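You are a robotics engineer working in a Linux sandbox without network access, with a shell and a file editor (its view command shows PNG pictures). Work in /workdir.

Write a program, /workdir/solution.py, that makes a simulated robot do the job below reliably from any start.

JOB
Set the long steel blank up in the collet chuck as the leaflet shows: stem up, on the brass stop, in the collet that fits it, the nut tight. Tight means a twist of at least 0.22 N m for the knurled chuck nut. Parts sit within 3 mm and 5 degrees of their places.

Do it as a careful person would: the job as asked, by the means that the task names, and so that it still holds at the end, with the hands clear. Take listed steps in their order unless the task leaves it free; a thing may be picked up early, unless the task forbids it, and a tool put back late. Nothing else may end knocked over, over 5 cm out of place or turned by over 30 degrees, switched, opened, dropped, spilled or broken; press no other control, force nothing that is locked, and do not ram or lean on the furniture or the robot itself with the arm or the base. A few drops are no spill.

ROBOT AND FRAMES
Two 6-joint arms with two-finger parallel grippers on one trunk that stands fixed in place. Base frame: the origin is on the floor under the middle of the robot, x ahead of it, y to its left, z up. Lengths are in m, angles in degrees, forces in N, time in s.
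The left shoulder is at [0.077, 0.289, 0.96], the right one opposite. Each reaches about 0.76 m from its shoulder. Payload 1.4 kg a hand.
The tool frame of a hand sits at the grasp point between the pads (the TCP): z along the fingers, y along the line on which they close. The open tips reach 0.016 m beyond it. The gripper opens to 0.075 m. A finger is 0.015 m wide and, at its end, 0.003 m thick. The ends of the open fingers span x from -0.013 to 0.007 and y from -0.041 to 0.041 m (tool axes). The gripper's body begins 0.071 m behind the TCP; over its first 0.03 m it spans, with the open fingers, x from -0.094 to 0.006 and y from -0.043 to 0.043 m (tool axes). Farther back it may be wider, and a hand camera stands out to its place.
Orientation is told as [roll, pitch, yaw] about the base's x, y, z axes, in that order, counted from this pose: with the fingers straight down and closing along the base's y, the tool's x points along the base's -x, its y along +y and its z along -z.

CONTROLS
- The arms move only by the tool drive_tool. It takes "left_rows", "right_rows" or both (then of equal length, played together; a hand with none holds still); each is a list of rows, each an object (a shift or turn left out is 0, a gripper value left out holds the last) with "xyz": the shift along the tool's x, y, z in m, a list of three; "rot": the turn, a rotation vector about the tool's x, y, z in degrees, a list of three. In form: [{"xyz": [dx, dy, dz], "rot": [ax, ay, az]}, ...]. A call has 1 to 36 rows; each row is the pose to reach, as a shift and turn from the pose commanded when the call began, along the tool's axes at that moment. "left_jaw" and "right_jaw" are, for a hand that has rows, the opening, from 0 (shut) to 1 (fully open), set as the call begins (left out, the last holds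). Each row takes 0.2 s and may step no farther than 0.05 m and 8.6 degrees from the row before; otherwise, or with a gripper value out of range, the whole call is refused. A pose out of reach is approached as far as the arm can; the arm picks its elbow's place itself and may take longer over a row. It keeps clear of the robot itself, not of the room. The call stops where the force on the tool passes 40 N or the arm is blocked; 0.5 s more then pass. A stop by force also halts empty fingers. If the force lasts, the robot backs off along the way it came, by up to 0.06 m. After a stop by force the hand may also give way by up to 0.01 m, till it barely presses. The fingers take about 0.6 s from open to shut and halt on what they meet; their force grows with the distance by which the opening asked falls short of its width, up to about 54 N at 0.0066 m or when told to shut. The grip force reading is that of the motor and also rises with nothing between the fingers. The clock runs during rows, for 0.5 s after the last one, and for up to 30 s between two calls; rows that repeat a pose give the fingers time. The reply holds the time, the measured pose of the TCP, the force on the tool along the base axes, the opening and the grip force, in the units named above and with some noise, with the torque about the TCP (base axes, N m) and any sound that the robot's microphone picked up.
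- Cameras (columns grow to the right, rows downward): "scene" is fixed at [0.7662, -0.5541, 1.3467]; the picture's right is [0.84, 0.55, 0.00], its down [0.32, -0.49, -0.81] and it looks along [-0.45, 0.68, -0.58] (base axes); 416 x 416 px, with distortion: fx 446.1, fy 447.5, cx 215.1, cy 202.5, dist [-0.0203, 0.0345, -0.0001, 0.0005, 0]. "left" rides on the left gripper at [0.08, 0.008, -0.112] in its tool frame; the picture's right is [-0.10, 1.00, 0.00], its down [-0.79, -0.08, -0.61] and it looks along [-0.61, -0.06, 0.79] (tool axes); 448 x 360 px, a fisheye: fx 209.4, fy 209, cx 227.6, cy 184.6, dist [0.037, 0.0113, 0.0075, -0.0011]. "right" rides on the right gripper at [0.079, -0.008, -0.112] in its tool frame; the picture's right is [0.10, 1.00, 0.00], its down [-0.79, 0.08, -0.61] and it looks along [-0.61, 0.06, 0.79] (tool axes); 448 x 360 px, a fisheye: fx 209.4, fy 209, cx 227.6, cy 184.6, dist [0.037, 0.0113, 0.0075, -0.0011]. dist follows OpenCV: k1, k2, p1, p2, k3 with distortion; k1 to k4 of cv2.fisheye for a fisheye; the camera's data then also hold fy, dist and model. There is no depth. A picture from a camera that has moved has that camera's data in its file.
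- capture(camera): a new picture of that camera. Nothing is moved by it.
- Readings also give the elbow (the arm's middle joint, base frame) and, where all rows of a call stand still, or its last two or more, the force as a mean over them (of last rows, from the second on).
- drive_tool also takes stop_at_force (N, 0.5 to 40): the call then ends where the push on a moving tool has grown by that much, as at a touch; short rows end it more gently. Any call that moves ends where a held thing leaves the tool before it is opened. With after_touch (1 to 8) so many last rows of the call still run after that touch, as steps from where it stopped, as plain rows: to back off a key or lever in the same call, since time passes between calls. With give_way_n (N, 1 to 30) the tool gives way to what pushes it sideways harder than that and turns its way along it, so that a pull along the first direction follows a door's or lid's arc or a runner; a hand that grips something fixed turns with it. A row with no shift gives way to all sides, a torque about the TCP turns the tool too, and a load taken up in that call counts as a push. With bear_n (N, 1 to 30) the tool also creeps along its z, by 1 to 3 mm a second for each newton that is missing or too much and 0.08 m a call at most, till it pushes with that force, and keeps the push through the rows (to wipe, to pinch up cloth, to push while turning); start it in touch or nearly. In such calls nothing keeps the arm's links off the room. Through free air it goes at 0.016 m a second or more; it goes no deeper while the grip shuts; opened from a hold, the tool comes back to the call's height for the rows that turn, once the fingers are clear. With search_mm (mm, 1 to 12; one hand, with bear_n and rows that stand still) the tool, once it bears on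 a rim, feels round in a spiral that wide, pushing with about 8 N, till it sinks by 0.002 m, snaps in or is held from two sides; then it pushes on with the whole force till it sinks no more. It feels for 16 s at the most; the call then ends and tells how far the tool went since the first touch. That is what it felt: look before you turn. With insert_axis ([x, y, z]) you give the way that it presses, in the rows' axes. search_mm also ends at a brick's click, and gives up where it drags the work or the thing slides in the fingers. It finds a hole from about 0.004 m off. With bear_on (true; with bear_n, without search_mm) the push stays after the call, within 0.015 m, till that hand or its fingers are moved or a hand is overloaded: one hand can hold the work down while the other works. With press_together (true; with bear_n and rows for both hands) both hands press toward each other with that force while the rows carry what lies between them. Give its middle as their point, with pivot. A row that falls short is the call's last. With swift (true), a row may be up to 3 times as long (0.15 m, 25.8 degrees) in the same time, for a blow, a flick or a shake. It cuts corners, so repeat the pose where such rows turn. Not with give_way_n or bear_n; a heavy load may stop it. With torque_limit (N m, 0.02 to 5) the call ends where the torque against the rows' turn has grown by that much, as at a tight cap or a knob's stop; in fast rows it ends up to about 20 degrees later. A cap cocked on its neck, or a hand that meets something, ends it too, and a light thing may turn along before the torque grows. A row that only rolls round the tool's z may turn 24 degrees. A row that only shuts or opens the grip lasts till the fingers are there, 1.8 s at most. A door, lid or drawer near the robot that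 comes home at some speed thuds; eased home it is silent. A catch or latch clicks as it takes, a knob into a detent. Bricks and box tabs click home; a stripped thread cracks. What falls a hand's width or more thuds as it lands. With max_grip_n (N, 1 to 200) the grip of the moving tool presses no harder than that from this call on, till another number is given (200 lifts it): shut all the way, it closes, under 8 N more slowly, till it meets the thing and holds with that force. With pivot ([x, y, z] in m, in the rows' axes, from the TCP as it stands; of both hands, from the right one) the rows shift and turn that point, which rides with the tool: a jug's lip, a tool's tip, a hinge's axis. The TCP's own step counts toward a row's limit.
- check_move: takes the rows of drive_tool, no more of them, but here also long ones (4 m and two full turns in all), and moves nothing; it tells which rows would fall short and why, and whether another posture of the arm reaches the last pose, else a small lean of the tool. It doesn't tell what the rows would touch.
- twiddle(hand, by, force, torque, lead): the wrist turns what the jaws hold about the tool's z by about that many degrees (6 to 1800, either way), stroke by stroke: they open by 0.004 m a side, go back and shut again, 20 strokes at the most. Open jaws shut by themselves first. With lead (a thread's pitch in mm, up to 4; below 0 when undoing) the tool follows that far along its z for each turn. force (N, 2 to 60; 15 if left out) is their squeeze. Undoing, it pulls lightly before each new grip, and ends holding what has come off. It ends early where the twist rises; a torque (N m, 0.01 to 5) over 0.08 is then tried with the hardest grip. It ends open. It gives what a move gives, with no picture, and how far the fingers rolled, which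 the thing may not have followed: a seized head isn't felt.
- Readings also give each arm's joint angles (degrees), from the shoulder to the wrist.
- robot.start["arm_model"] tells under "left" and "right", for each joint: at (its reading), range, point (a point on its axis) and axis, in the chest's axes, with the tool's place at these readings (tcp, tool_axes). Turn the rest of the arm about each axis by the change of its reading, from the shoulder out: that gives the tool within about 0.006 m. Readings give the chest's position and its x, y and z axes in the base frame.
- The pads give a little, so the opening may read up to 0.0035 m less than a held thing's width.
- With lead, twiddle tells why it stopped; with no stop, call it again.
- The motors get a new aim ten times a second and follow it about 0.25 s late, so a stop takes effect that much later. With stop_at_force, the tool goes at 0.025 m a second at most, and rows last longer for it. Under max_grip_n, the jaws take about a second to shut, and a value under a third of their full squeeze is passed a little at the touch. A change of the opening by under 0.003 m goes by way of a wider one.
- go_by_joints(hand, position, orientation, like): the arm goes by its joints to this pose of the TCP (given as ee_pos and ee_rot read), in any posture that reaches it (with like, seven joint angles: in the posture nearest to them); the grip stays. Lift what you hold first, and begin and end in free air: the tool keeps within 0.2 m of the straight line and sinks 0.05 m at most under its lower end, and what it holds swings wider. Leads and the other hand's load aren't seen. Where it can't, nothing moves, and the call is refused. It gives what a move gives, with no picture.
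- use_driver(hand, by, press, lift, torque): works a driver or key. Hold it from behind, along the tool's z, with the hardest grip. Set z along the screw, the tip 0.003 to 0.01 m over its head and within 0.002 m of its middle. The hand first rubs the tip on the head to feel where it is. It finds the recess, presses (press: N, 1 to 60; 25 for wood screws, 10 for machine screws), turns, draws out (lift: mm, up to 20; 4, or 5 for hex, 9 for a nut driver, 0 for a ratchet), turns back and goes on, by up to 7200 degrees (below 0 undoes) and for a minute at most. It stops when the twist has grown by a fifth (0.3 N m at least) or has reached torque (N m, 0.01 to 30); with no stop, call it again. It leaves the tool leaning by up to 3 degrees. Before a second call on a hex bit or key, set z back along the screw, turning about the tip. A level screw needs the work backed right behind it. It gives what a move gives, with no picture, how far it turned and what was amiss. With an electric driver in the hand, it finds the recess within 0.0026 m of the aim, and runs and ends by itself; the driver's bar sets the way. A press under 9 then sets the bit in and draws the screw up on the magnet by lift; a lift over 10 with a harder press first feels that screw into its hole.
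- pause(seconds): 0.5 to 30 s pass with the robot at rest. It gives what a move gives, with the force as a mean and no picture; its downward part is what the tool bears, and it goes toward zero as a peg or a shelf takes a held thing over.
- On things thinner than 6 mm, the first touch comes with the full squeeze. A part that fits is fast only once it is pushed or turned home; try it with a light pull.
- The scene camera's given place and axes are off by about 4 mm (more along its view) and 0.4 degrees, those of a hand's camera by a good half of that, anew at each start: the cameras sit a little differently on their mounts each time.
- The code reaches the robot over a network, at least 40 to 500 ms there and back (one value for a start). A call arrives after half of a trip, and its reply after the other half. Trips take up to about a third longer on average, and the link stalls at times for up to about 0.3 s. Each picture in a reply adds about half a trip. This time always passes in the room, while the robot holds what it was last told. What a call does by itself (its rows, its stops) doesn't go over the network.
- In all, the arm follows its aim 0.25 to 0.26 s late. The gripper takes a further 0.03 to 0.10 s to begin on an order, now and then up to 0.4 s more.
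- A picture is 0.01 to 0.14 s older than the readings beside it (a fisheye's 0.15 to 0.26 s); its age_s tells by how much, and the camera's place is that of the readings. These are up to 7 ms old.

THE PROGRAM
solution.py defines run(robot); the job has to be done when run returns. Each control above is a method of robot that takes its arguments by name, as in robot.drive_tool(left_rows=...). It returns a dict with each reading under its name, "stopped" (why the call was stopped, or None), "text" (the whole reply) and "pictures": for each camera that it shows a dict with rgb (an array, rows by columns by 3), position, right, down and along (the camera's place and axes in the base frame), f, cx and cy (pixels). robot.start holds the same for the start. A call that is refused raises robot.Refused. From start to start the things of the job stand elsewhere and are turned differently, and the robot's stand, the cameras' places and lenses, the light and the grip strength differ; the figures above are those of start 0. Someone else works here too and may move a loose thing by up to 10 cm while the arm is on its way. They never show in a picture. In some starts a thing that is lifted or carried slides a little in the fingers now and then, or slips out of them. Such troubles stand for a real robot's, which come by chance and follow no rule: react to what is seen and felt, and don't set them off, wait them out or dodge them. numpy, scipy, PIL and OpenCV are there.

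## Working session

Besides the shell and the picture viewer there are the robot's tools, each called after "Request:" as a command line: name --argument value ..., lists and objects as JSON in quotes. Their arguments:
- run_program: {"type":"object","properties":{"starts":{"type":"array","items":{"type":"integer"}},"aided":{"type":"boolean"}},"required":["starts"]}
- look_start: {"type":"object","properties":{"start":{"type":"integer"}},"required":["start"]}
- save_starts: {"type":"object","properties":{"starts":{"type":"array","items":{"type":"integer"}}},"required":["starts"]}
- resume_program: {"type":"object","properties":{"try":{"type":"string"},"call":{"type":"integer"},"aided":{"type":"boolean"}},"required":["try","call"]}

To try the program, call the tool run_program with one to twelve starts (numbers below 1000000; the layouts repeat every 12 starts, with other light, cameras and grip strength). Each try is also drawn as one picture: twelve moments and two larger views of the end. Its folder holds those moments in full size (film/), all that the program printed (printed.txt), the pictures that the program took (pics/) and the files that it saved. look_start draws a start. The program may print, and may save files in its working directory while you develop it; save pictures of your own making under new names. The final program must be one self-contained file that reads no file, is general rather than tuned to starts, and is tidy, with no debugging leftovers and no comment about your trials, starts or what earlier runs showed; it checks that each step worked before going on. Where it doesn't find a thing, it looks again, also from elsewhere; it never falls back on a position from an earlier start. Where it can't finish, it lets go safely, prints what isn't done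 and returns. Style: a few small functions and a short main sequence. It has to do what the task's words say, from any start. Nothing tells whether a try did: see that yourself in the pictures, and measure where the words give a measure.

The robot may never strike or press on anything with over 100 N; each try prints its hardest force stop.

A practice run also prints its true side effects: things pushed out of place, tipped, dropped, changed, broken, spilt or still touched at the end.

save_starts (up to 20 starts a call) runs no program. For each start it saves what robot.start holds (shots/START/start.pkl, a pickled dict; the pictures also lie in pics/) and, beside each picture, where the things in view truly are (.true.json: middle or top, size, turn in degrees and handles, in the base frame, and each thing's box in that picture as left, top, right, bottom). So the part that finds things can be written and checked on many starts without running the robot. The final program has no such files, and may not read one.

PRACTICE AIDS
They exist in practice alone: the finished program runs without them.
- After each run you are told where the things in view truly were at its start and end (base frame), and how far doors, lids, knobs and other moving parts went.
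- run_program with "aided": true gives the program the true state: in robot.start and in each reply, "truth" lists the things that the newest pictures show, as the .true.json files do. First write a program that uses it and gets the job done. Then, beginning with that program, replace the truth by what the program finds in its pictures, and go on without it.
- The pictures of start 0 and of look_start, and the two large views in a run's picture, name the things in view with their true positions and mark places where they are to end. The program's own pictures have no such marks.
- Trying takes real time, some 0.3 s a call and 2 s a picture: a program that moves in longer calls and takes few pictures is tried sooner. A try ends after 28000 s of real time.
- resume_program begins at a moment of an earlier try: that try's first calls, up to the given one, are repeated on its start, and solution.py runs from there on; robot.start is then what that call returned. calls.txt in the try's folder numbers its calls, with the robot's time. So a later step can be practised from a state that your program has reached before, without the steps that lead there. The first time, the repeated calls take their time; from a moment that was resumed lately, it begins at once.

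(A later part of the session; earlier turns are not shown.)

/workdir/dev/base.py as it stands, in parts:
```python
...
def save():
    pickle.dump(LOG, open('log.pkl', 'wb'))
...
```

```bash
cd /workdir/dev; cat p4.py
```

```text
# ---------------------------------------------------------------- taking a part

TIPS, SQUEEZE, BUMP, REGRIP = 0.016, 40, 22, 5
OPENINGS = ((0.018, 0, 0), (0.009, 0.002, 2.5), (0.008, 0.006, 9))  # spare width, clearance given up, extra effort


def use(bench, arm):
    """Make an arm the working one."""
    if arm is not bench.arm:
        park(bench, bench.arm)
        bench.arm = arm
    if not arm.calibrated:
        calibrate(bench, arm)
    if not arm.calibrated:
        bench.arms.remove(arm)
        raise Lost(f"the {arm.side} hand does not see the chuck")


def grip_at(part, yaw, lean):
    """The pose of the TCP, in a part's frame, that grips it with this yaw and lean."""
    return hand_pose(part.grip * Z, yaw * DEG, lean * DEG) @ pose((part.depth - TIPS) * Z)


def backed(tcp):
    """The pose from which the hand comes to a grip."""
    return pose(0.018 * Z) @ tcp @ pose(-0.03 * Z)


def effort(bench, arm, poses, width, but, slack=0):
    """How awkward it is to work through these poses."""
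    total = 0
    for tcp in poses:
        total += strain(bench, arm, tcp, width, but, slack=slack) if total < np.inf else 0
    return total + norm(arm.readings_at(poses[0])[4:]) ** 2 / 4 if total < np.inf else total


def plan_seating(bench, arm, part, grip):
    """The best pose of a part, held with this grip, where it is let go in the chuck: (effort, frame)."""
    frames = [pose(bench.chuck(part.drop), turn * DEG * Z) for turn in range(0, 360, 10)]
    width = 2 * part.radius + 0.012
    return min(((effort(bench, arm, [frame @ grip, pose(0.07 * Z) @ frame @ grip], width, ["nose"]), frame)
                for frame in frames), key=lambda option: option[0])


def over_floor(part, frame, tcp, width):
    """A grip drawn back until the open fingers clear what the part rests on; None if they would then miss it."""
    centre = placed(frame, part.grip * Z)
    tips = placed(tcp, np.concatenate([(FINGER[1:4] + width / 2 * Y) * [1, side, 1] for side in (1, -1)])) - centre
    if not is_lying(frame):
        height = part.grip if frame[2, 2] > 0 else part.length - part.grip
        return pose(max(0, 0.002 - tips[:, 2].min() - height) * Z) @ tcp
    up = unit(np.cross(frame[:3, 2], tcp[:3, 1]))
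    up *= np.sign(up[2])
    lift = max(0, 0.0015 - part.radius - tips[:, 2].min()) / up[2]
    return pose(lift * up) @ tcp if (tips @ up).min() + lift < -0.0015 else None


def holds(bench, part, frame, step=5, skews=(0,)):
    """The ways to hold a part that rests at a pose: {(arm, lean to its axis): (effort, pose of the TCP, opening)}.
    Fingers that come down askew, and wider open, turn the part into line as they close."""
    found, level = {}, np.arctan2(frame[2, 1], frame[2, 0]) / DEG * is_lying(frame)
    centre = pose(placed(frame, part.grip * Z))
    for skew, yaw, lean, arm in product(skews, range(0, 360, 2 * step), range(-180, 180, step), bench.arms):
        lined_up = centre @ pose(turn=skew * DEG * Z) @ inv(centre) @ frame
        grip = lined_up @ grip_at(part, level + yaw, lean)
        for spare, slack, cost in OPENINGS if grip[2, 2] < -0.55 and arm.room(grip) > 0 else ():
            width = 2 * part.radius + spare + 0.5 * MM * abs(skew)
            cost += 8 * abs(grip[2, 1]) * is_lying(frame) + abs(skew) / 5
            tcp, least = over_floor(part, lined_up, grip, width), found.get((arm, lean), [np.inf])[0]
            if tcp is not None and cost < least:
                cost += effort(bench, arm, [tcp, backed(tcp), pose(0.025 * Z) @ tcp], width, [part.name], slack)
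                if cost < least and bench.clearance(arm.spheres(tcp, 2 * part.radius), [part.name]) > 0.002 - slack:
                    found[arm, lean] = cost, tcp, width
    return found


def is_bare(bench, places):
    """Under which of these places most views show the bare bench."""
    colours = [view.colours(places * [1, 1, 0] + BENCH * Z) for view in bench.views]
    return sum(is_green(*colour) - 0.5 * np.isfinite(colour[0]) for colour in colours) > 0


def free_spots(bench, part):
    """A few places on the bare bench, well off its front edge, with room round them and near the robot."""
    def awkwardness(place):
        room = bench.clearance(np.r_[place + 0.05 * Z, 0][None], [part.name])
        return 0.3 * min(norm(place - arm.shoulder) for arm in bench.arms) - min(room, 0.06)

    places, spots = grid(bench.chuck(0), 0.25, 0.01), []
    bare, shifts = share(is_bare(bench, places), 0, 0.033, 0.01) > 0.97, places - bench.chuck(0)
    handy = (shifts @ bench.leaflet[:3, 0] > -0.03) & (norm(shifts, axis=2) < 0.19)
    for place in sorted(places[bare & handy], key=awkwardness):
        if all(norm(place - other) > 0.045 for other in spots):
            spots.append(place)
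    return spots[:5]


def rests(bench, part, shift=0):
    """For each pose in which a part could be put down, the ways to hold it there, `shift` below its usual grip."""
    tilts = {look[0] for look in part.looks} - {PROPPED}
    attitudes = [attitude for tilt in tilts for attitude in part.attitudes(tilt, 0)[::2]]
    frames = [pose(place * [1, 1, 0]) @ attitude for place in free_spots(bench, part) for attitude in attitudes]
    return [holds(bench, part, frame @ pose(-shift * Z), 15)
            for frame in frames if is_bare(bench, frame[None, :3, 3])[0]]


def plan_removal(bench, part, skews):
    """The best way to take a part that is hemmed in, anywhere along its shank, and to put it down in the open."""
    options, has_shank = [], part.name in ("stop", "blank")
    for shift in np.arange(0.014, part.grip, 0.014) if has_shank and is_lying(part.frame()) else ():
        here = holds(bench, part, part.frame() @ pose(-shift * Z), skews=skews)
        for there in rests(bench, part, shift) if here else ():
            options += [(here[hold][0] + there[hold][0] + shift / 0.01, hold[0], *here[hold][1:], there[hold][1])
                        for hold in here if hold in there]
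    if not options:
        raise Trouble(f"the {part.name} is out of reach")
    best = min(options, key=lambda option: option[0])
    log('plan', part.name, best[1].side, 0, np.array([best[0], 0]), 'REMOVAL', (placed(inv(part.frame()), best[2][:3, 3]) * 1000).round(), round((best[3] - 2 * part.radius) * 1000))
    return best[1:]


def plan_grip(bench, part):
    """The best way to take a part: the arm, the pose of the TCP, the opening and, if the part needs a new grip on its
    way to the chuck, the pose of the TCP at which to put it down."""
    def best(options):
        return min(((options[hold][0] + ahead[hold][0], hold) for hold in options if hold in ahead),
                   key=lambda option: option[0], default=(np.inf, None))

    ahead = {(arm, lean): (plan_seating(bench, arm, part, grip_at(part, 0, lean))[0] + abs(lean) / 15, None)
             for arm in bench.arms for lean in range(-55, 61, 5)}
    skews = (0, 20, -20, 40, -40) if part.name == "blank" and is_lying(part.frame()) else (0,)
    here = holds(bench, part, part.frame(), skews=skews)
    for options in rests(bench, part) * 3 if here and best(here)[0] > 2 * REGRIP else ():
        onward = best(options)[0] + REGRIP
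        for ((arm, lean), (cost, tcp, _)), tilt in product(options.items(), range(-30, 31, 5)):
            hold, cost = (arm, (lean + tilt + 180) % 360 - 180), cost + onward + (tilt / 10) ** 2
            if cost < ahead.get(hold, [np.inf])[0]:
                ahead[hold] = cost, tcp
    cost, hold = best(here)
    if cost == np.inf:
        return plan_removal(bench, part, skews)
    log('plan', part.name, hold[0].side, hold[1], np.array([cost, here[hold][0]]), hold[0].readings_at(here[hold][1]) / DEG, 'roll', round(np.arcsin(here[hold][1][2, 1]) / DEG), 'spare', round((here[hold][2] - 2 * part.radius) * 1000), '' if ahead[hold][1] is None else ('VIA', (ahead[hold][1] @ inv(grip_at(part, 0, hold[1])))[:3, 2:].T))
    return hold[0], *here[hold][1:], ahead[hold][1]


def watch(bench, arm, part):
    """Look at a part at rest; it must still be there. Other things may hide one that lies at the fingers."""
    view = bench.look(arm)
    may_be_hidden = is_lying(part.frame()) and norm(placed(inv(arm.tcp()), part.waist())) < 0.06
    if fit(view, part) + part.likeness(view) < 0.5 and not may_be_hidden:
        raise Lost(f"the {part.name} is not where it was")
    part.rests_flat()


def settle(arm, miss, tolerance):
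    """Shift the hand until miss(), the way that it has still to go, is short; tell whether it came there. A hand that
    bears on something eases off and goes no farther."""
    gain, last = 1, np.zeros(3)
    for attempt in range(7):
        way = miss()
        log('   miss', way * 1000)
        if norm(arm.force) > BUMP:
            log('BEARS', arm.force)
            arm.shift(0.004 * unit(arm.force), 0.003)
            return norm(way / tolerance) < 3 * MM
        if norm(way / tolerance) < MM * (1 + attempt / 3):
            return True
        stuck = norm(way) > 0.007 and norm(way - last) < 0.002
        gain, last = gain * 0.6 if way @ last < 0 else max(gain, 0.8), way
        if stuck or arm.shift(gain * way, 0.003, stop_at_force=BUMP):
            break
    return False


def is_gripping(arm, part):
    return abs(arm.width + 0.001 - 2 * part.radius) < 0.003


def approach(bench, part):
    """Bring a hand up to a part, planning anew if it lies otherwise than it seemed. Tell the arm, its grip in the
    part's frame, its opening and where to put the part down if it needs a new grip."""
    def miss():
        watch(bench, arm, part)
        return (backed(part.frame() @ grip) - arm.tcp())[:3, 3]

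    for _ in range(3):
        (arm, tcp, width, rest), planned = plan_grip(bench, part), part.frame()
        grip = inv(planned) @ tcp
        use(bench, arm)
        travel(bench, arm, arm.ascent(backed(tcp))[3], width)
        watch(bench, arm, part)
        travel(bench, arm, backed(part.frame() @ grip))
        settle(arm, miss, 5)
        if norm(rotvec(inv(planned) @ part.frame())) < 6 * DEG and arm.room(part.frame() @ grip) > 0:
            break
    return arm, grip, width, rest


def pick(bench, part):
    """Take a part; tell where to put it down if it needs a new grip."""
    def miss():
        watch(bench, arm, part)
        return (part.frame() @ grip - arm.tcp())[:3, 3]

    arm, grip, width, rest = approach(bench, part)
    arm.drive(arm.line(part.frame() @ grip @ pose(-0.015 * Z), 0.005), stop_at_force=BUMP)
    watch(bench, arm, part)
    arm.drive(arm.line(part.frame() @ grip, 0.005), stop_at_force=BUMP)
    closed = settle(arm, miss, (1.3, 1.3, 1.5)) and not arm.drive([arm.tcp()] * 2, 0, max_grip_n=SQUEEZE)
    log('width', arm.width * 1000)
    if not (closed and is_gripping(arm, part)):
        arm.drive([arm.tcp()] * 2 + arm.line(backed(arm.tcp()), 0.008), width)
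        raise Lost(f"the fingers did not get the {part.name}")
    held = inv(arm.tcp()) @ part.frame()
    held = pose(placed(held, part.grip * Z) * [1, 0, 1], np.arctan2(held[0, 2], held[2, 2]) * Y) @ pose(-part.grip * Z)
    part.put(arm.tcp() @ held, IN_HAND, arm)
    arm.held = part
    arm.shift(0.025 * Z, 0.005)
    return rest


def release(arm):
    arm.let_go()
    arm.drive(arm.line(backed(arm.tcp()), 0.008))


def put_down(bench, tcp=None):
    """Put what the working hand holds on the bench: with this pose of the TCP, or where it is easiest."""
    arm, part = bench.arm, bench.arm.held
    if tcp is None:
        lean = np.arctan2(*-part.anchor[[0, 2], 2]) / DEG
        options = [(cost + abs((other - lean + 180) % 360 - 180), tcp) for options in rests(bench, part)
                   for (holder, other), (cost, tcp, _) in options.items() if holder is arm]
        if not options:
            raise Trouble(f"there is no room to put the {part.name} down")
        tcp = min(options, key=lambda option: option[0])[1]
    lowest = min(placed(tcp @ part.anchor, outline.solid)[:, 2].min() for outline in part.outlines)
    tcp = pose(max(0, BENCH - lowest) * Z) @ tcp
    travel(bench, arm, pose(0.025 * Z) @ tcp)
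    bench.look(arm)
    arm.drive(arm.line(tcp, 0.004), stop_at_force=13)
    part.fallen = True
    release(arm)


# ---------------------------------------------------------------- seating a part

IN_HAND, SLID = margins(0.6, 0.2, 0.8, 0.3, 0.8), margins(1.5, 0.2, 6, 0.3, 1.5)


def track(bench, arm, part, turn=0):
    """Look how a part sits in the fingers: as it did, turned by `turn` about the pads, or slid down."""
    def share(frame, doubt):
        part.put(frame, doubt, arm)
        return fit(view, part)

    view = bench.look(arm)
    frame = arm.tcp() @ part.anchor
    turned = frame @ pose(part.grip * Z, turn * Y) @ pose(-part.grip * Z)
    if abs(turn) > 3 * DEG and share(turned, IN_HAND) > share(frame, IN_HAND) - 0.03:
        log('TURNED', turn / DEG)
        frame = turned
    slid_share, slid, shift = share(frame, SLID), part.frame(), norm(bench.belief[part.name][:3])
    if slid_share + min(shift / 0.025, 0.2) > share(frame, IN_HAND) + 0.17:
        log('SLID')
        part.put(slid, IN_HAND, arm)
    note_held(bench, part)


def insert(bench, arm, part):
    """Carry a part to the chuck and lower it into place; tell whether it went in. Where its foot is stopped and the
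    hand gives way sideways, it may have turned in the fingers."""
    def miss():
        track(bench, arm, part)
        return over_rim[:3, 3] - part.foot()

    clear, left = max(post[3] for post in bench.posts["nose"]) + 0.02, np.zeros(3)
    for attempt, offset in enumerate((0, -0.001, -0.0025, 0.002)):
        grip = inv(part.frame()) @ arm.tcp()
        cost, frame = plan_seating(bench, arm, part, grip)
        if cost == np.inf:
            break
        travel(bench, arm, pose((clear - frame[2, 3]) * Z) @ frame @ grip)
        track(bench, arm, part, -left[0] / part.grip)
        frame[:3, 3] = bench.chuck(part.drop - 0.001) + offset * np.cross(arm.tcp()[:3, 1], Z)
        over_rim = pose((part.rim + 0.007 - part.drop) * Z) @ frame
        if (not arm.drive(arm.line(over_rim @ inv(part.frame()) @ arm.tcp(), 0.004), stop_at_force=BUMP)
                and settle(arm, miss, (0.6, 0.6, 4) if part.name in ("blank", "nut") else (1, 1, 4))):
            stopped = arm.shift(frame[:3, 3] - part.foot(), 0.003, stop_at_force=9 + 2 * attempt)
            log('insert', bool(stopped), (part.foot() - bench.chuck(0)) * 1000, arm.force)
        left = placed(inv(part.frame()), frame[:3, 3])
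        if left[2] > -0.006 and norm(left[:2]) < 0.004:
            return True
    arm.shift((clear - part.foot()[2]) * Z, 0.008)
    return False


def seat_error(view, part):
    """How far over its seat a view shows a part in the chuck; infinite if it is not there."""
    before, hidden = part.frame(), -1 if part.name == "nut" else part.rim - part.seat
    part.put(pose(np.r_[part.belief["chuck"][:2], BENCH + part.seat]), margins(0.1, 0.1, 4, 2, 2))
    error = part.foot()[2] - BENCH - part.seat if fit(view, part, hidden) > 0.48 else np.inf
    log('seated?', part.name, round(error * 1000, 1))
    part.put(before, LOOSE)
    return error


def is_seated(bench, part):
    """Look whether a part sits in the chuck, from up to three sides. The stop shows only from right above."""
    arm, yaw = bench.arm, bearing(bench.arm, bench.chuck(0))
    if part.name == "stop":
        goals = sorted((hand_pose(bench.chuck(0.1) + 0.06 * heading(yaw + turn * DEG), yaw + turn * DEG, lean * DEG)
                        for turn in range(-110, 111, 10) for lean in (-10, 0, 10)),
                       key=lambda goal: strain(bench, arm, goal, 0.05))
    else:
        goals = [vantage(bench, arm, bench.chuck(0.085), yaw + turn * DEG, 25 * DEG, 0.08) for turn in (0, 30, -30)]
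    for goal in [goal for goal in goals[:3] if goal is not None]:
        travel(bench, arm, goal, 0.05)
        view = bench.look(arm)
        if part.name == "stop":
            seated = view.shows(is_brass, grid(bench.chuck(0.05), 0.004, MM)).mean() > 0.5
            log('brass', seated)
        else:
            seated = abs(seat_error(view, part)) < 0.004
        if seated:
            return True
    return False


def seat(bench, part):
    """Bring a part into the chuck, wherever it is and whatever becomes of it on the way."""
    lost = part.anchor is None
    for _ in range(9):
        try:
            if lost:
                hunt(bench, part)
            rest = pick(bench, part)
            if rest is not None or not insert(bench, bench.arm, part):
                put_down(bench, rest)
            else:
                release(bench.arm)
        except Lost as trouble:
            print(trouble)
            log('LOST', trouble)
        log_truth()
        if part.anchor is not None and norm((part.foot() - bench.chuck(0))[:2]) < 0.04 and is_seated(bench, part):
            bench.loose.remove(part)
            bench.posts["nose"].append((*bench.chuck(0)[:2], part.radius, BENCH + part.seat + part.length))
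            return
        lost = True
    raise Trouble(f"the {part.name} could not be brought to the chuck")


# ---------------------------------------------------------------- the nut

PITCH, TIGHT_AT, NUT_OPENING, STEP = 1.5 * MM, 0.064, 0.054, 6
TWIST_STOP, TWIST_HELD = 0.4, 0.33  # N m; above the 0.22 asked for, since the wrist's friction shows in the reading


def on_nut(bench, grip, level, turn=0):
    """The pose of the TCP with this grip on the nut, once it has screwed it down from this level by so many degrees."""
    return pose(bench.chuck(level - turn / 360 * PITCH), -turn * DEG * Z) @ grip


def plan_stroke(bench, nut):
    """The arm that turns the nut best, its grip at the start of a stroke and the stroke's length in degrees."""
    options = []
    for arm, lean in product([arm for arm in bench.arms if arm.calibrated], (0, 15, 30)):
        grips = [grip_at(nut, -yaw, lean) for yaw in range(0, 360, STEP)]
        cost = [effort(bench, arm, [on_nut(bench, grip, TIGHT_AT), on_nut(bench, grip, 0.095)], NUT_OPENING, ["nose"])
                + lean / 5 + 0.5 * (arm is not bench.arm) for grip in grips] * 2
        options += [(max(cost[first:first + count]) + 40 / count, arm, grip, STEP * (count - 1))
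                    for first, grip in enumerate(grips) for count in range(5, 26)]
    best = min(options, key=lambda option: option[0])
    if best[0] == np.inf:
        raise Trouble("no hand reaches the nut from above")
    log('stroke plan', best[1].side, best[0], best[2][:3, 2], best[3])
    return best[1:]


def stroke(bench, nut, grip, level, span):
    """Grip the nut, turn it by `span`, let go and turn back; tell the twists that it bore if it came to a stop."""
    def turning(turns):
        return [on_nut(bench, grip, level, turn) for turn in turns]

    arm, twists = bench.arm, []
    arm.drive(turning([0, 0]), 0, max_grip_n=SQUEEZE)
    if not is_gripping(arm, nut):
        raise Trouble("the fingers did not get the nut on the chuck")
    if arm.drive(turning(range(STEP, span + 1, STEP)), torque_limit=TWIST_STOP):
        while len(twists) < 8 and sum(twist > TWIST_HELD for twist in twists) < 3:
            arm.drive([arm.tcp() @ pose(turn=-2 * DEG * arm.tcp()[2, :3])] * 2)
            twists.append(arm.torque[2])
    turned = -rotvec(arm.tcp() @ inv(grip))[2] / DEG
    log('stroke', round(turned), round(level * 1000, 1), arm.width, np.array(twists), arm.torque, arm.force)
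    arm.drive([arm.tcp()], NUT_OPENING)
    arm.drive(turning(np.linspace(turned, 0, int(abs(turned) / 7) + 2)[1:]))
    return [twist for twist in twists if twist > TWIST_HELD]


def tighten(bench, nut):
    """Screw the nut down stroke by stroke until it holds the twist."""
    def measure(expected):
        error = seat_error(bench.look(arm), nut)
        return nut.seat + error if abs(error) < 0.006 else expected

    arm, grip, span = plan_stroke(bench, nut)
    use(bench, arm)
    travel(bench, arm, on_nut(bench, grip, nut.seat + 0.027), NUT_OPENING)
    bench.look(arm)
    arm.drive(arm.line(on_nut(bench, grip, nut.seat), 0.005), stop_at_force=BUMP)
    levels, twists = [measure(nut.seat)], []
    while len(twists) < 3 and len(levels) * span < 8 * 360:
        twists += stroke(bench, nut, grip, levels[-1], span)
        levels.append(measure(levels[-1] - span / 360 * PITCH))
    if len(twists) < 3 or np.ptp(levels) < PITCH:
        raise Trouble("the nut does not run down and come tight")
    print(f"The nut went down by {np.ptp(levels) / MM:.1f} mm and bore {max(twists):.2f} N m.")


# ---------------------------------------------------------------- the job

def clear_hands(bench):
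    """Put down what is still held, and take the working hand out of the way."""
    arm = bench.arm
    if arm.held:
        put_down(bench)
    arm.drive([arm.tcp()] * 2 + arm.ascent(arm.tcp())[:3], arm.width + 0.008)
    park(bench, arm)


def run(robot):
    bench = Bench(robot)
    stop, collet, blank, nut = bench.loose
    try:
        survey(bench)
        for part in (stop, collet, blank, nut):
            seat(bench, part)
        tighten(bench, nut)
    except (Trouble, robot.Refused) as trouble:
        undone = [f"the {part.name} is not on the chuck" for part in bench.loose] + ["the nut is not tight"]
        print(f"Stopped, since {trouble}. Not done: {', '.join(undone)}.")
    try:
        clear_hands(bench)
    except (Trouble, robot.Refused) as trouble:
        print(f"The hands are not clear, since {trouble}.")
```

```bash
cd /workdir; python3 - <<'E'
from PIL import Image, ImageDraw
names=[162,168,176,179,184,188,191,194,205,208,212,220]
ims=[]
import os
for n in names:
    p=f'runs/047_start605/pics/{n:03d}_right.png'
    if os.path.exists(p):
        im=Image.open(p).convert('RGB'); ImageDraw.Draw(im).text((5,5),str(n),fill='yellow'); ims.append(im)
W,H=ims[0].size
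M=Image.new('RGB',(W*4,H*3))
for i,im in enumerate(ims): M.paste(im,((i%4)*W,(i//4)*H))
M.save('/tmp/m605.png')
E
```

```text
(no output)
```

View /tmp/m605.png

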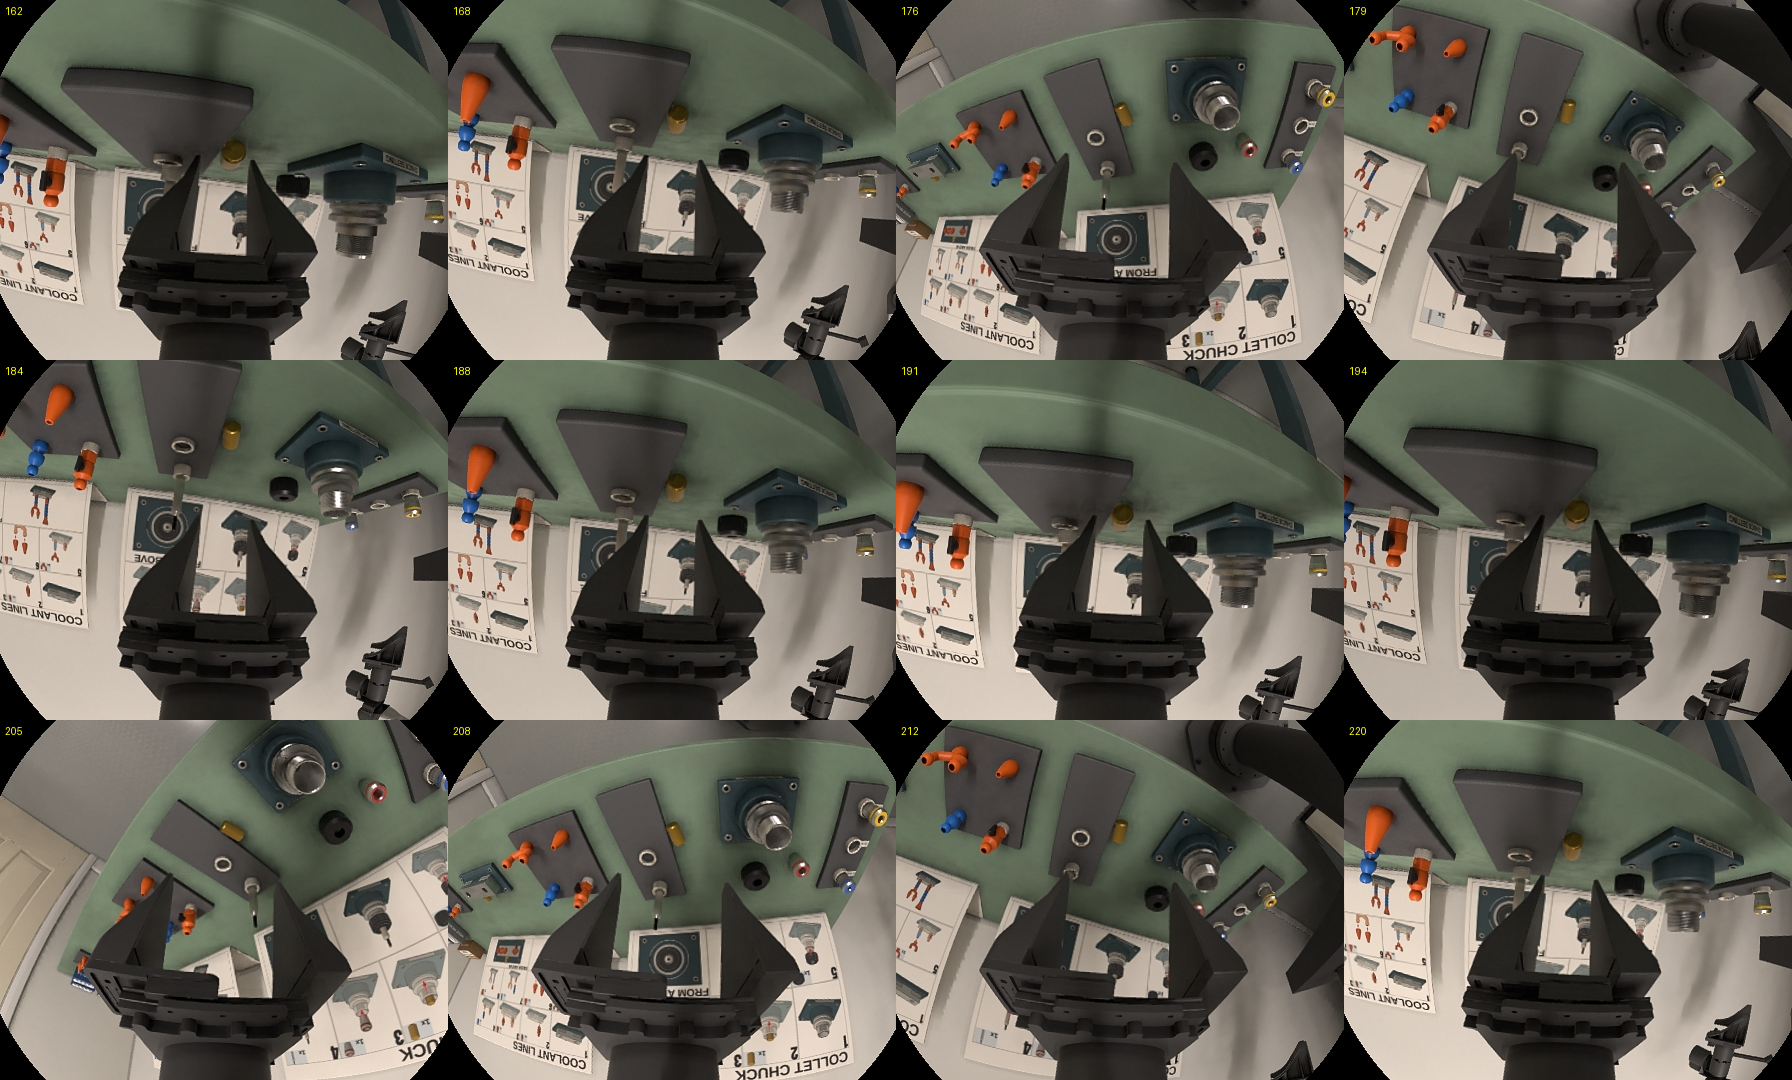

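```bash
cd /workdir/dev; cat p2.py
```

```text
# ---------------------------------------------------------------- arms

OUT_OF_REACH = "out of reach"


def row_count(move, shift, turn):
    return int(max(norm(move[:3, 3]) / shift, norm(rotvec(move)) / turn)) + 1


class Arm:
    """An arm. Its poses are the true ones: the readings, corrected by the errors learnt from pictures."""

    PLAY = np.array([0.07, 0.06, 0.06, 0.1, 0.1, 0.12]) * DEG
    BACKLASH = 0.127 * DEG

    def __init__(self, robot, belief, side):
        self.robot, self.belief, self.side, self.sign = robot, belief, side, 1 if side == "left" else -1
        self.shoulder = np.array([0.06, 0.3 * self.sign, 0.96])
        self.errors = [side + kind for kind in (" offsets", " sag", " play", " mount", " shoulder")]
        sigmas = (np.array([1.2, 1.8, 1.5, 2.5, 2.5, 2.5]) * DEG, np.full(3, 0.2 * DEG), self.PLAY,
                  np.array([2.2, 1.5, 2.4, 3, 3, 3]) * MM, np.array([6, 6, 2]) * MM)
        for name, sigma in zip(self.errors, sigmas):
            belief.put(name, 0 * sigma, sigma)
        self.q = self.shortfall = np.zeros(6)
        self.note(robot.start)
        self.given_mount = inv(self.reading) @ View(robot.start["pictures"][side]).given
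        self.seen_at, self.sightings, self.calibrated, self.held = self.q, 0, False, None

    def note(self, reply, swings=()):
        """Keep the readings of a reply. The first joint trails its motor, which came by way of `swings`."""
        turn = Rotation.from_euler("xyz", reply[self.side + "_ee_rot"], degrees=True).as_rotvec()
        self.reading = pose(reply[self.side + "_ee_pos"], turn) @ DOWN
        q, swing = joints(self.sign, self.reading), self.q[0]
        for motor in [motor for motor in swings if abs(motor - q[0]) > 0.5 * DEG] + [q[0]]:
            swing = np.clip(swing, motor - self.BACKLASH, motor + self.BACKLASH)
        self.q, self.width = np.r_[swing, q[1:]], reply[self.side + "_grip_width"]
        self.force = np.array(reply.get(self.side + "_mean force", reply[self.side + "_contact_force"]))
        self.torque = np.array(reply[self.side + "_wrist_torque"])
        return reply["stopped"] or OUT_OF_REACH * (OUT_OF_REACH in reply["text"])

    def error(self, q):
        """How far the joints truly are from these readings: offsets, play, and sag and slack under gravity."""
        offsets, sag, play = (self.belief[name] for name in self.errors[:3])
        levers = np.sin(np.cumsum(q[1:4]))
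        slack = self.BACKLASH * np.tanh([14 * levers[2], -6 * q[4]])
        return offsets + play + np.r_[0, (sag + 0.33 * DEG) * levers, 0, 0] + np.r_[0, 0, 0, slack, 0]

    def tcp(self, q=None):
        q = self.q if q is None else q
        return pose(self.belief[self.errors[4]]) @ links(self.sign, q + self.error(q))[2]

    def readings_at(self, tcp):
        q = joints(self.sign, pose(-self.belief[self.errors[4]]) @ tcp)
        return q - self.error(q - self.error(q))

    def room(self, tcp):
        """How far the joints are from their limits at a pose; a millimetre from the robot's body counts as a degree."""
        q = self.readings_at(tcp)
        return min(joint_room(q), joint_room(q + self.error(q)) + 6 * DEG, body_room(tcp) / MM * DEG)

    def mount(self):
        shift, turn = self.belief[self.errors[3]].reshape(2, 3)
        return pose(shift) @ self.given_mount @ pose(turn=turn)

    def pieces(self):
        """The convex pieces of the hand that its camera sees, in the tool frame."""
        finger = np.r_[FINGER, [[0.007, 0.025, -0.073], [-0.08, 0, -0.073]]] + self.width / 2 * Y
        body = [[x, y * side, z] for x, y, z in ((0.006, 0.06, -0.068), (-0.03, 0.06, -0.058), (-0.01, 0.03, -0.14))
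                for side in (-1, 0, 1)]
        return [finger[1:5], finger[1:5] * [1, -1, 1], finger[[0, 1, 4, 5, 6, 7]],
                finger[[0, 1, 4, 5, 6, 7]] * [1, -1, 1], np.array(body)]

    def spheres(self, tcp, width):
        """Spheres (x, y, z, radius) that cover the arm's end, its load and its camera's line of sight."""
        elbow, wrist, _ = links(self.sign, joints(self.sign, tcp))
        finger = np.array([[3, 1, 13, 3], [-4, 1, 13, 3], [3, 2, 3, 4], [-13, 2, 3, 4], [2, 3, -10, 5],
                           [-23, 3, -10, 5], [0, 6, -25, 7], [-34, 6, -25, 7], [-4, 10, -43, 10], [-45, 10, -43, 10],
                           [-7, 13, -64, 15], [-33, 13, -64, 15], [-59, 13, -64, 15], [-84, 13, -64, 15]]) * MM
        finger[:, 1] += width / 2
        body = np.array([[x, y, -80, 20] for x in (-14, -44, -76) for y in (-26, 0, 26)]
                        + [[x, 4 * self.sign, -120, 12] for x in (5, 25, 45, 65)]
                        + [[-44, 0, -120, 34], [-44, 0, -165, 38], [87, 8 * self.sign, -121, 20]]
                        + [[x, x / 10 * self.sign, -1.4 * x, 3] for x in (26, 42, 58)]) * MM
        spheres = np.r_[finger, finger * [1, -1, 1, 1], body]
        if self.held:
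            spheres = np.r_[spheres, np.c_[placed(self.held.anchor, self.held.rim_spheres), np.full(12, 0.004)]]
        spheres[:, :3] = placed(tcp, spheres[:, :3])
        forearm = np.linspace(elbow[:3, 3], wrist[:3, 3], 4)
        return np.r_[spheres, np.c_[np.r_[forearm, placed(wrist, [[0.065, 0, -WRIST_DROP]])], np.full(5, 0.05)]]

    def drive(self, poses, width=None, **options):
        """Go through these poses; tell why the move was stopped, if it was. Rows count from the commanded pose, of
        which a hand that bears on something falls short."""
        way = np.array([self.q + self.shortfall])
        for q in map(self.readings_at, poses):
            count = row_count(inv(links(self.sign, way[-1])[2]) @ links(self.sign, q)[2], 0.04, 8 * DEG)
            way = np.r_[way, np.linspace(way[-1], q, count + 1)[1:]][:37]
        steps = [inv(links(self.sign, way[0])[2]) @ links(self.sign, q)[2] for q in way[1:]]
        rows = [{"xyz": step[:3, 3].tolist(), "rot": (rotvec(step) / DEG).tolist()} for step in steps]
        if width is not None:
            options[self.side + "_jaw"] = float(np.clip(width / JAW, 0, 1))
        stopped = self.note(self.robot.drive_tool(**{self.side + "_rows": rows}, **options), way[:, 0])
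        behind = np.r_[(way[-1] - self.q)[:5], 0]
        self.shortfall = behind * (not stopped and norm([behind[0], behind[1:4].sum(), behind[4]]) > 1.7 * DEG)
        self.check_grip(stopped)
        return stopped

    def check_grip(self, stopped=""):
        if self.held and (self.width < 1.3 * self.held.radius or "left the tool" in stopped):
            part = self.let_go()
            part.fallen = True
            raise Lost(f"the {part.name} slipped out of the fingers")

    def let_go(self):
        """Open the fingers from what they hold."""
        part, self.held = self.held, None
        part.put(part.frame(), LOOSE)
        self.drive([self.tcp()] * 2, 2 * part.radius + 0.012)
        return part

    def line(self, goal, step):
        """The poses on the straight way to a goal."""
        start = self.tcp()
        way = inv(start) @ goal
        count = min(row_count(way, step, 6 * DEG), 30)
        return [start @ pose(way[:3, 3] * t, rotvec(way) * t) for t in np.linspace(0, 1, count + 1)[1:]]

    def shift(self, way, step, **options):
        return self.drive(self.line(pose(way) @ self.tcp(), step), **options)

    def ascent(self, tcp):
        """The poses above a pose, 2 cm apart, drawn in toward the shoulder where the reach asks for it."""
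        way, inward = [tcp], -heading(self.readings_at(tcp)[0])
        for lift in np.arange(0.01, BENCH + 0.28 - tcp[2, 3], 0.01):
            tries = [pose(0.01 * Z + back * inward) @ way[-1]
                     for back in (0, 0.004, 0.008, 0.013, 0.021) if back < lift]
            raised = max(tries, key=lambda raised: round(min(self.room(raised) / DEG, 7)))
            way.append(raised if self.room(raised) > min(self.room(tcp) - DEG, 5 * DEG) else way[-1])
        return way[::2]

    def view(self):
        """A new picture from this hand, at rest."""
        self.note(self.robot.pause(seconds=0.5))
        self.check_grip()
        keep = np.exp(-abs(self.q - self.seen_at).max() / (30 * DEG) - 0.06)
        self.belief.loosen(self.errors[2], self.PLAY * np.sqrt(1 - keep ** 2), keep)
        self.seen_at = self.q
        return View(self.robot.capture(camera=self.side)["pictures"][self.side], self)


# ---------------------------------------------------------------- the bench

class Bench:
    """What is known of the bench: its landmarks, the parts and what stands in the way."""

    def __init__(self, robot):
        self.robot, self.belief = robot, Belief()
        self.arms = [Arm(robot, self.belief, side) for side in ("left", "right")]
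        self.views, self.posts, self.loose = [], {}, make_parts(self.belief)
        self.arm, self.leaflet = self.arms[0], None

    def chuck(self, height):
        return np.r_[self.belief["chuck"][:2], BENCH + height]

    def landmarks(self):
        marks = [("chuck", bolt) for bolt in placed(pose(self.chuck(0), self.belief["chuck"][2] * Z), BOLTS)]
        marks += [(name, self.belief[name]) for name in list(RINGS)[1:] if name in self.belief]
        return [(name, np.r_[place[:2], RINGS[name][-1]]) for name, place in marks]

    def register(self, view, seen):
        """Correct the arm and the landmarks by the places at which a view shows landmarks {index: place}."""
        pixels = view.pixels(list(seen.values()))
        names = [self.landmarks()[i][0] for i in seen]
        view.arm.sightings += len(seen)
        sigma = np.array([[0.2 if name == "chuck" else 0.5 if "seat" in name else 0.3] for name in names])
        self.belief.update(view.arm.errors + sorted(set(names)), lambda: (
            view.pixels(np.array([place for _, place in self.landmarks()])[list(seen)]) - pixels) / sigma)

    def look(self, arm):
        """Take a picture from a hand and learn from the landmarks in it where the hand is."""
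        view, matches = arm.view(), []
        reach = 0.008 if arm.calibrated else 0.012 if arm.sightings else 0.04
        for i, (name, place) in enumerate(self.landmarks()):
            sight = view.camera()[:3, 3] - place
            if sight[2] > (0.6 if "seat" in name else 0.35) * norm(sight):
                matches += [(i, found, found - place) for _, found in ring_matches(view, name, place, reach)[:1]]
        alike = [{i: found for i, found, shift in matches if norm(shift - common) < 0.012} for _, _, common in matches]
        seen = max(alike, key=len, default={})
        if len(seen) > (0 if arm.sightings else 2):
            self.register(view, seen)
        self.views.append(view)
        return view

    def vacant(self, places):
        """Which of these places are before the leaflet and not taken by something that stands there."""
        vacant = placed(inv(self.leaflet), places * [1, 1, 0] + BENCH * Z)[..., 0] < 0.018
        for x, y, radius, top in sum(self.posts.values(), []):
            vacant &= (norm(places[..., :2] - [x, y], axis=-1) > radius + 0.004) | (top < BENCH + 0.02)
        return vacant

    def clearance(self, spheres, but=()):
        """The least distance of these spheres from the bench and what stands on it."""
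        centres, radii = spheres[:, :3], spheres[:, 3]
        gaps = [centres[:, 2] - BENCH + np.where(radii > 0.011, -0.008, 0.015)]
        if self.leaflet is not None:
            gaps.append(-placed(inv(self.leaflet), centres)[:, 0] - 0.008 * (radii > 0.011))
        parts = {part.name: part.posts() for part in self.loose if part.anchor is not None and not part.holder}
        for name, posts in {**self.posts, **parts}.items():
            for x, y, radius, top in posts if name not in but else ():
                beside, above = np.hypot(centres[:, 0] - x, centres[:, 1] - y) - radius, centres[:, 2] - top
                gaps.append(np.where(np.minimum(beside, above) > 0, np.hypot(beside, above), np.maximum(beside, above)))
        return (np.min(gaps, 0) - radii).min()


def route(bench, arm, goal, width):
    """The way to a goal, up, across and down, that keeps clear of things with the least lift."""
    options, ascents = [], (arm.ascent(arm.tcp()), arm.ascent(goal))
    for height, fold in [(height, 0) for height in np.arange(0.04, 0.29, 0.04)] + [(0.12, 20), (0.2, 20)]:
        up, down = (way[:1] + [tcp for tcp in way[1:] if tcp[2, 3] < BENCH + height] for way in ascents)
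        ends = arm.readings_at(up[-1]), arm.readings_at(down[-1])
        count = int((abs(ends[1] - ends[0]).sum() / DEG + 3 * fold) / 7.5) + 2
        across = (np.linspace(*ends, count)
                  + np.outer(np.sin(np.linspace(0, np.pi, count)), [0, -fold, fold, 0, 0, 0]) * DEG)
        way = up[1:] + [arm.tcp(q) for q in across[1:-1]] + down[::-1]
        gaps = np.array([min(bench.clearance(arm.spheres(tcp, max(width, arm.width))), 4 * body_room(tcp))
                         for tcp in way])
        options.append(((np.maximum(0, 1 - gaps / 0.04) ** 4).sum() + height / 5 + fold / 400, way))
    return min(options, key=lambda option: option[0])[1]


def travel(bench, arm, goal, width=None):
    """Take a hand to a goal through free air; from where the arm falls short, the way is planned anew."""
    for _ in range(4):
        way, stopped = route(bench, arm, goal, width or 0), ""
        for first in range(0, len(way), 17):
            stopped = stopped or arm.drive(way[first:first + 17], width if first == 0 else None)
            arm.shortfall = np.zeros(6)  # in free air the hand bears on nothing
        if stopped != OUT_OF_REACH:
            break
    if stopped:
        raise Trouble(f"the arm was stopped on its way ({stopped})")


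def park(bench, arm):
    travel(bench, arm, hand_pose([0.19, 0.4 * arm.sign, 1.0], 20 * DEG * arm.sign, 0))


def strain(bench, arm, tcp, width, but=(), roomy=0.02, slack=0):
    """How awkward a pose is: 0 with room to spare, infinite out of reach or in collision."""
    room = arm.room(tcp)
    gap = bench.clearance(arm.spheres(tcp, width), but) + slack if room > 0 else -1
    return np.inf if gap < 0 else max(0, 1 - room / (12 * DEG)) ** 2 + 3 * max(0, 1 - gap / roomy) ** 2


def vantage(bench, arm, point, yaw, lean, back=0.12):
    """A pose from which the hand looks at a point, as near to this yaw and lean as it can."""
    def cost(option):
        return strain(bench, arm, option[1], JAW, roomy=0.06) + option[0]

    options = [(abs(a) / 40 + abs(b * DEG - lean) / (20 * DEG),
                hand_pose(point, yaw + a * DEG, b * DEG) @ pose(-back * Z))
               for a in range(-90, 91, 15) for b in range(0, 51, 10)]
    best = min(options, key=cost)
    return best[1] if cost(best) < np.inf else None


# ---------------------------------------------------------------- finding things

def chuck_candidates(views):
    """Places that look like the chuck's teal plate on the green bench, the likeliest first."""
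    step = 4 * MM
    places, score = grid([0.45, 0, BENCH + 0.012], 0.64, step)[85:-75], 0
    for view in views:
        sight = view.camera()[:3, 3] - places
        teal = view.shows(is_teal, places) & (sight[..., 2] > 0.5 * norm(sight, axis=2))
        like = share(teal, 0.02, 0.046, step) * (1 - share(teal, 0.062, 0.08, step)) ** 4
        like *= share(view.shows(is_green, places), 0.06, 0.08, step)
        score = score + (0.5 * cv2.dilate(like, np.ones((15, 15))) + 0.1 * like if view.arm else like)
    for _ in range(4):
        best = places[np.unravel_index(score.argmax(), score.shape)]
        if score.max() > 0.15:
            yield best
        score[norm(places - best, axis=2) < 0.09] = 0


def find_leaflet(views, chuck):
    """The frame of the leaflet's face, x pointing into it; its foot runs along the bench's front edge."""
    depths, best = np.arange(-0.16, 0.34, 0.003), (0.5, None)
    for angle in np.arange(-80, 81) * DEG:
        places = np.r_[chuck[:2], BENCH + 0.002] + depths[:, None, None] * heading(angle)
        places = places + np.arange(-0.2, 0.25, 0.01)[:, None] * heading(angle - np.pi / 2)
        green, white = (np.array([view.shows(test, places) for view in views]) for test in (is_green, is_white))
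        foot = (green[:, :-4] & white[:, 4:]).any(0).mean(1) * (depths[2:-2] > 0.12)
        front = (~green[:, :-4] & green[:, 4:]).any(0).mean(1) * (depths[2:-2] < -0.04)
        foot = np.convolve(foot, [0.3, 0.4, 0.3], "same")
        if foot.max() + front.max() / 2 > best[0]:
            best = foot.max() + front.max() / 2, pose(places[foot.argmax() + 2, 20], angle * Z)
    return None if best[1] is None else best[1] @ pose(turn=20 * DEG * Y)


def find_bolts(view, near):
    """The turn of the chuck's plate and the places of its bolts {index: place}, if the view shows three."""
    found = ring_matches(view, "chuck", near, 0.1, 0.6 * MM)[:14]
    best = (0, None)
    for a, b in ((a, b) for _, a in found for _, b in found if abs(norm(a - b) - 2 * BOLTS[1, 0]) < 0.01):
        turn = np.arctan2(*(b - a)[1::-1])
        corners = placed(pose(a, turn * Z), (BOLTS - BOLTS[0]) * norm(a - b) / (2 * BOLTS[1, 0]))
        bolts = {i: match for i in range(4) for match in found[::-1] if norm(match[1] - corners[i]) < 0.007}
        score = sum(like for like, _ in bolts.values())
        if len(bolts) > 2 and score > best[0] and view.shows(is_teal, grid(corners.mean(0), 0.04, 0.004)).mean() > 0.1:
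            best = score, (turn, {i: bolts[i][1] for i in bolts})
    return best[1]


def fit_mount(arm, views):
    """Learn where the camera sits from the outline of the open fingers."""
    light = cv2.GaussianBlur(np.mean([view.rgb @ BRIGHT for view in views], 0), (0, 0), 0.7)
    sides = np.diff(FINGER, axis=0)
    spots = np.r_[np.linspace(0.35, 0.95, 8), 1.3, 1.6, 2.4, 2.5, 2.6,
                  np.linspace(3.15, 3.85, 6), np.linspace(4.1, 4.7, 8)]
    along = sides[spots.astype(int)]
    points = FINGER[spots.astype(int)] + along * (spots % 1)[:, None] + JAW / 2 * Y
    points, along = np.r_[points, points * [1, -1, 1]], np.r_[along, along * [-1, 1, -1]]

    def pixels(shift=0):
        return views[0].pixels(points + shift * along, arm.mount())

    for reach, sigma in ((9, 4), (4, 2), (2, 0.4)):
        normals = unit(pixels(0.01) - pixels()) @ [[0, -1], [1, 0]]
        image = -np.log(light + 10) if reach > 2 else -light
        found, _ = steepest(lambda at: cv2.remap(image, np.float32(at), None, cv2.INTER_CUBIC),
                            pixels(), normals, reach)
        arm.belief.update(arm.errors[3:], lambda: ((pixels() - found) * normals).sum(1, keepdims=True) / sigma)


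def bearing(arm, point):
    return np.arctan2(point[1] - 0.3 * arm.sign, point[0] - 0.06)


def sight_chuck(bench, arm, near):
    """Look for the chuck's bolts near a place; if they are there, tie this arm to them."""
    for turn, lean, aside in ((0, 0, 0.03), (40, 0, 0.03), (-40, 0, 0.03),
                              (20, 0, 0.05), (-20, 0, 0.05), (0, 10, -0.02)):
        point = near + aside * heading(bearing(arm, near))
        goal = vantage(bench, arm, point, bearing(arm, near) + turn * DEG, lean * DEG, 0.14)
        if goal is None:
            continue
        travel(bench, arm, goal, JAW)
        view = arm.view()
        found = find_bolts(view, near)
        if found:
            bench.belief.put("chuck", np.r_[near[:2], found[0]], [0.015, 0.015, 0.2])
            bench.register(view, found[1])
            bench.views.append(view)
            return True
    return False


def find_rings(bench):
    """Take the coloured rings and the empty seats on the grey boards as further landmarks."""
    def is_new(view, place):
        board = np.r_[place[:2], BENCH + BOARD] + turned_solid((24, 0))
        return (view.shows(is_grey, board).mean() > 0.4
                and all(norm(place - mark) > 0.03 for _, mark in bench.landmarks()))

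    for name in [name for name in list(RINGS)[1:] if name not in bench.belief]:
        found = [(like, place) for view in bench.views[-3:]
                 for like, place in ring_matches(view, name, bench.chuck(0), 0.26, 1.3 * MM)[:4]
                 if like > 0.75 and is_new(view, place)]
        votes = [sum(like for like, other in found if norm(other - place) < 0.005) for _, place in found]
        if max(votes, default=0) > 1.6:
            bench.belief.put(name, found[np.argmax(votes)][1][:2], 0.005)


def calibrate(bench, arm):
    """Look at the chuck and its surroundings from several sides, to learn the errors of an arm."""
    for turn, lean, aside in ((35, 0, 0), (70, 0, 0.04), (40, 20, 0.08), (0, 35, 0),
                              (-35, 15, 0.06), (-70, 0, 0), (0, 15, 0.08)):
        yaw = bearing(arm, bench.chuck(0)) + arm.sign * turn * DEG
        goal = vantage(bench, arm, bench.chuck(0.012) + aside * heading(yaw), yaw, lean * DEG, 0.13)
        if goal is not None:
            travel(bench, arm, goal, JAW)
            bench.look(arm)
            find_rings(bench)
    fit_mount(arm, [view for view in bench.views if view.arm is arm])
    arm.calibrated = arm.sightings > 10


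def find_posts(bench):
    """Upright cylinders (x, y, radius, top) round the chuck, the spare collets and the hose parts."""
    places = grid(bench.chuck(0.035), 0.42, 0.006)
    plastic = sum(view.shows(is_plastic, places) for view in bench.views)
    seen = sum(view.shows(lambda r, g, b: r == r, places) for view in bench.views)
    hoses = []
    for place in places[(plastic > 0.7 * seen) & (seen > 1) & (placed(inv(bench.leaflet), places)[..., 0] < -0.01)]:
        if all(norm(place[:2] - post[:2]) > 0.01 for post in hoses):
            hoses.append((*place[:2], 0.012, BENCH + 0.068))
    marks = [(x, y, 0.014, z) for _, (x, y, z) in bench.landmarks()]
    if "collet seat" in bench.belief and "blue ring" in bench.belief:
        marks.append((*2 * bench.belief["collet seat"] - bench.belief["blue ring"], 0.014, BENCH + 0.046))
    return {"hoses": hoses, "marks": marks,
            "chuck": [(*bench.chuck(0)[:2], radius, BENCH + top) for radius, top in ((0.031, 0.032), (0.023, 0.052))],
            "nose": [(*bench.chuck(0)[:2], 0.015, BENCH + MOUTH)]}


def find_chuck(bench):
    """Take a close look at one likely place after another, until one is the chuck."""
    views = [View(bench.robot.start["pictures"][arm.side], arm) for arm in bench.arms]
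    for arm in bench.arms:
        park(bench, arm)
    scene = View(bench.robot.capture(camera="scene")["pictures"]["scene"])
    for near in chuck_candidates(views + [scene]):
        if bench.leaflet is None:
            bench.leaflet = find_leaflet([scene], near)
        arm = bench.arm = bench.arms[0 if near[1] > -0.02 else 1]
        bench.posts["all"] = [(*near[:2], 0.5, BENCH + 0.1)]
        if sight_chuck(bench, arm, near):
            return
        park(bench, arm)
    raise Trouble("the chuck was not found")


def survey(bench):
    """Find the chuck, what stands round it and the four parts."""
    find_chuck(bench)
    calibrate(bench, bench.arm)
    if bench.leaflet is None:
        bench.leaflet = find_leaflet(bench.views, bench.chuck(0))
    if bench.leaflet is None:
        raise Trouble("the leaflet was not found")
    bench.posts = find_posts(bench)
    for part in bench.loose:
        locate(bench, bench.views, part, 0.3)
```

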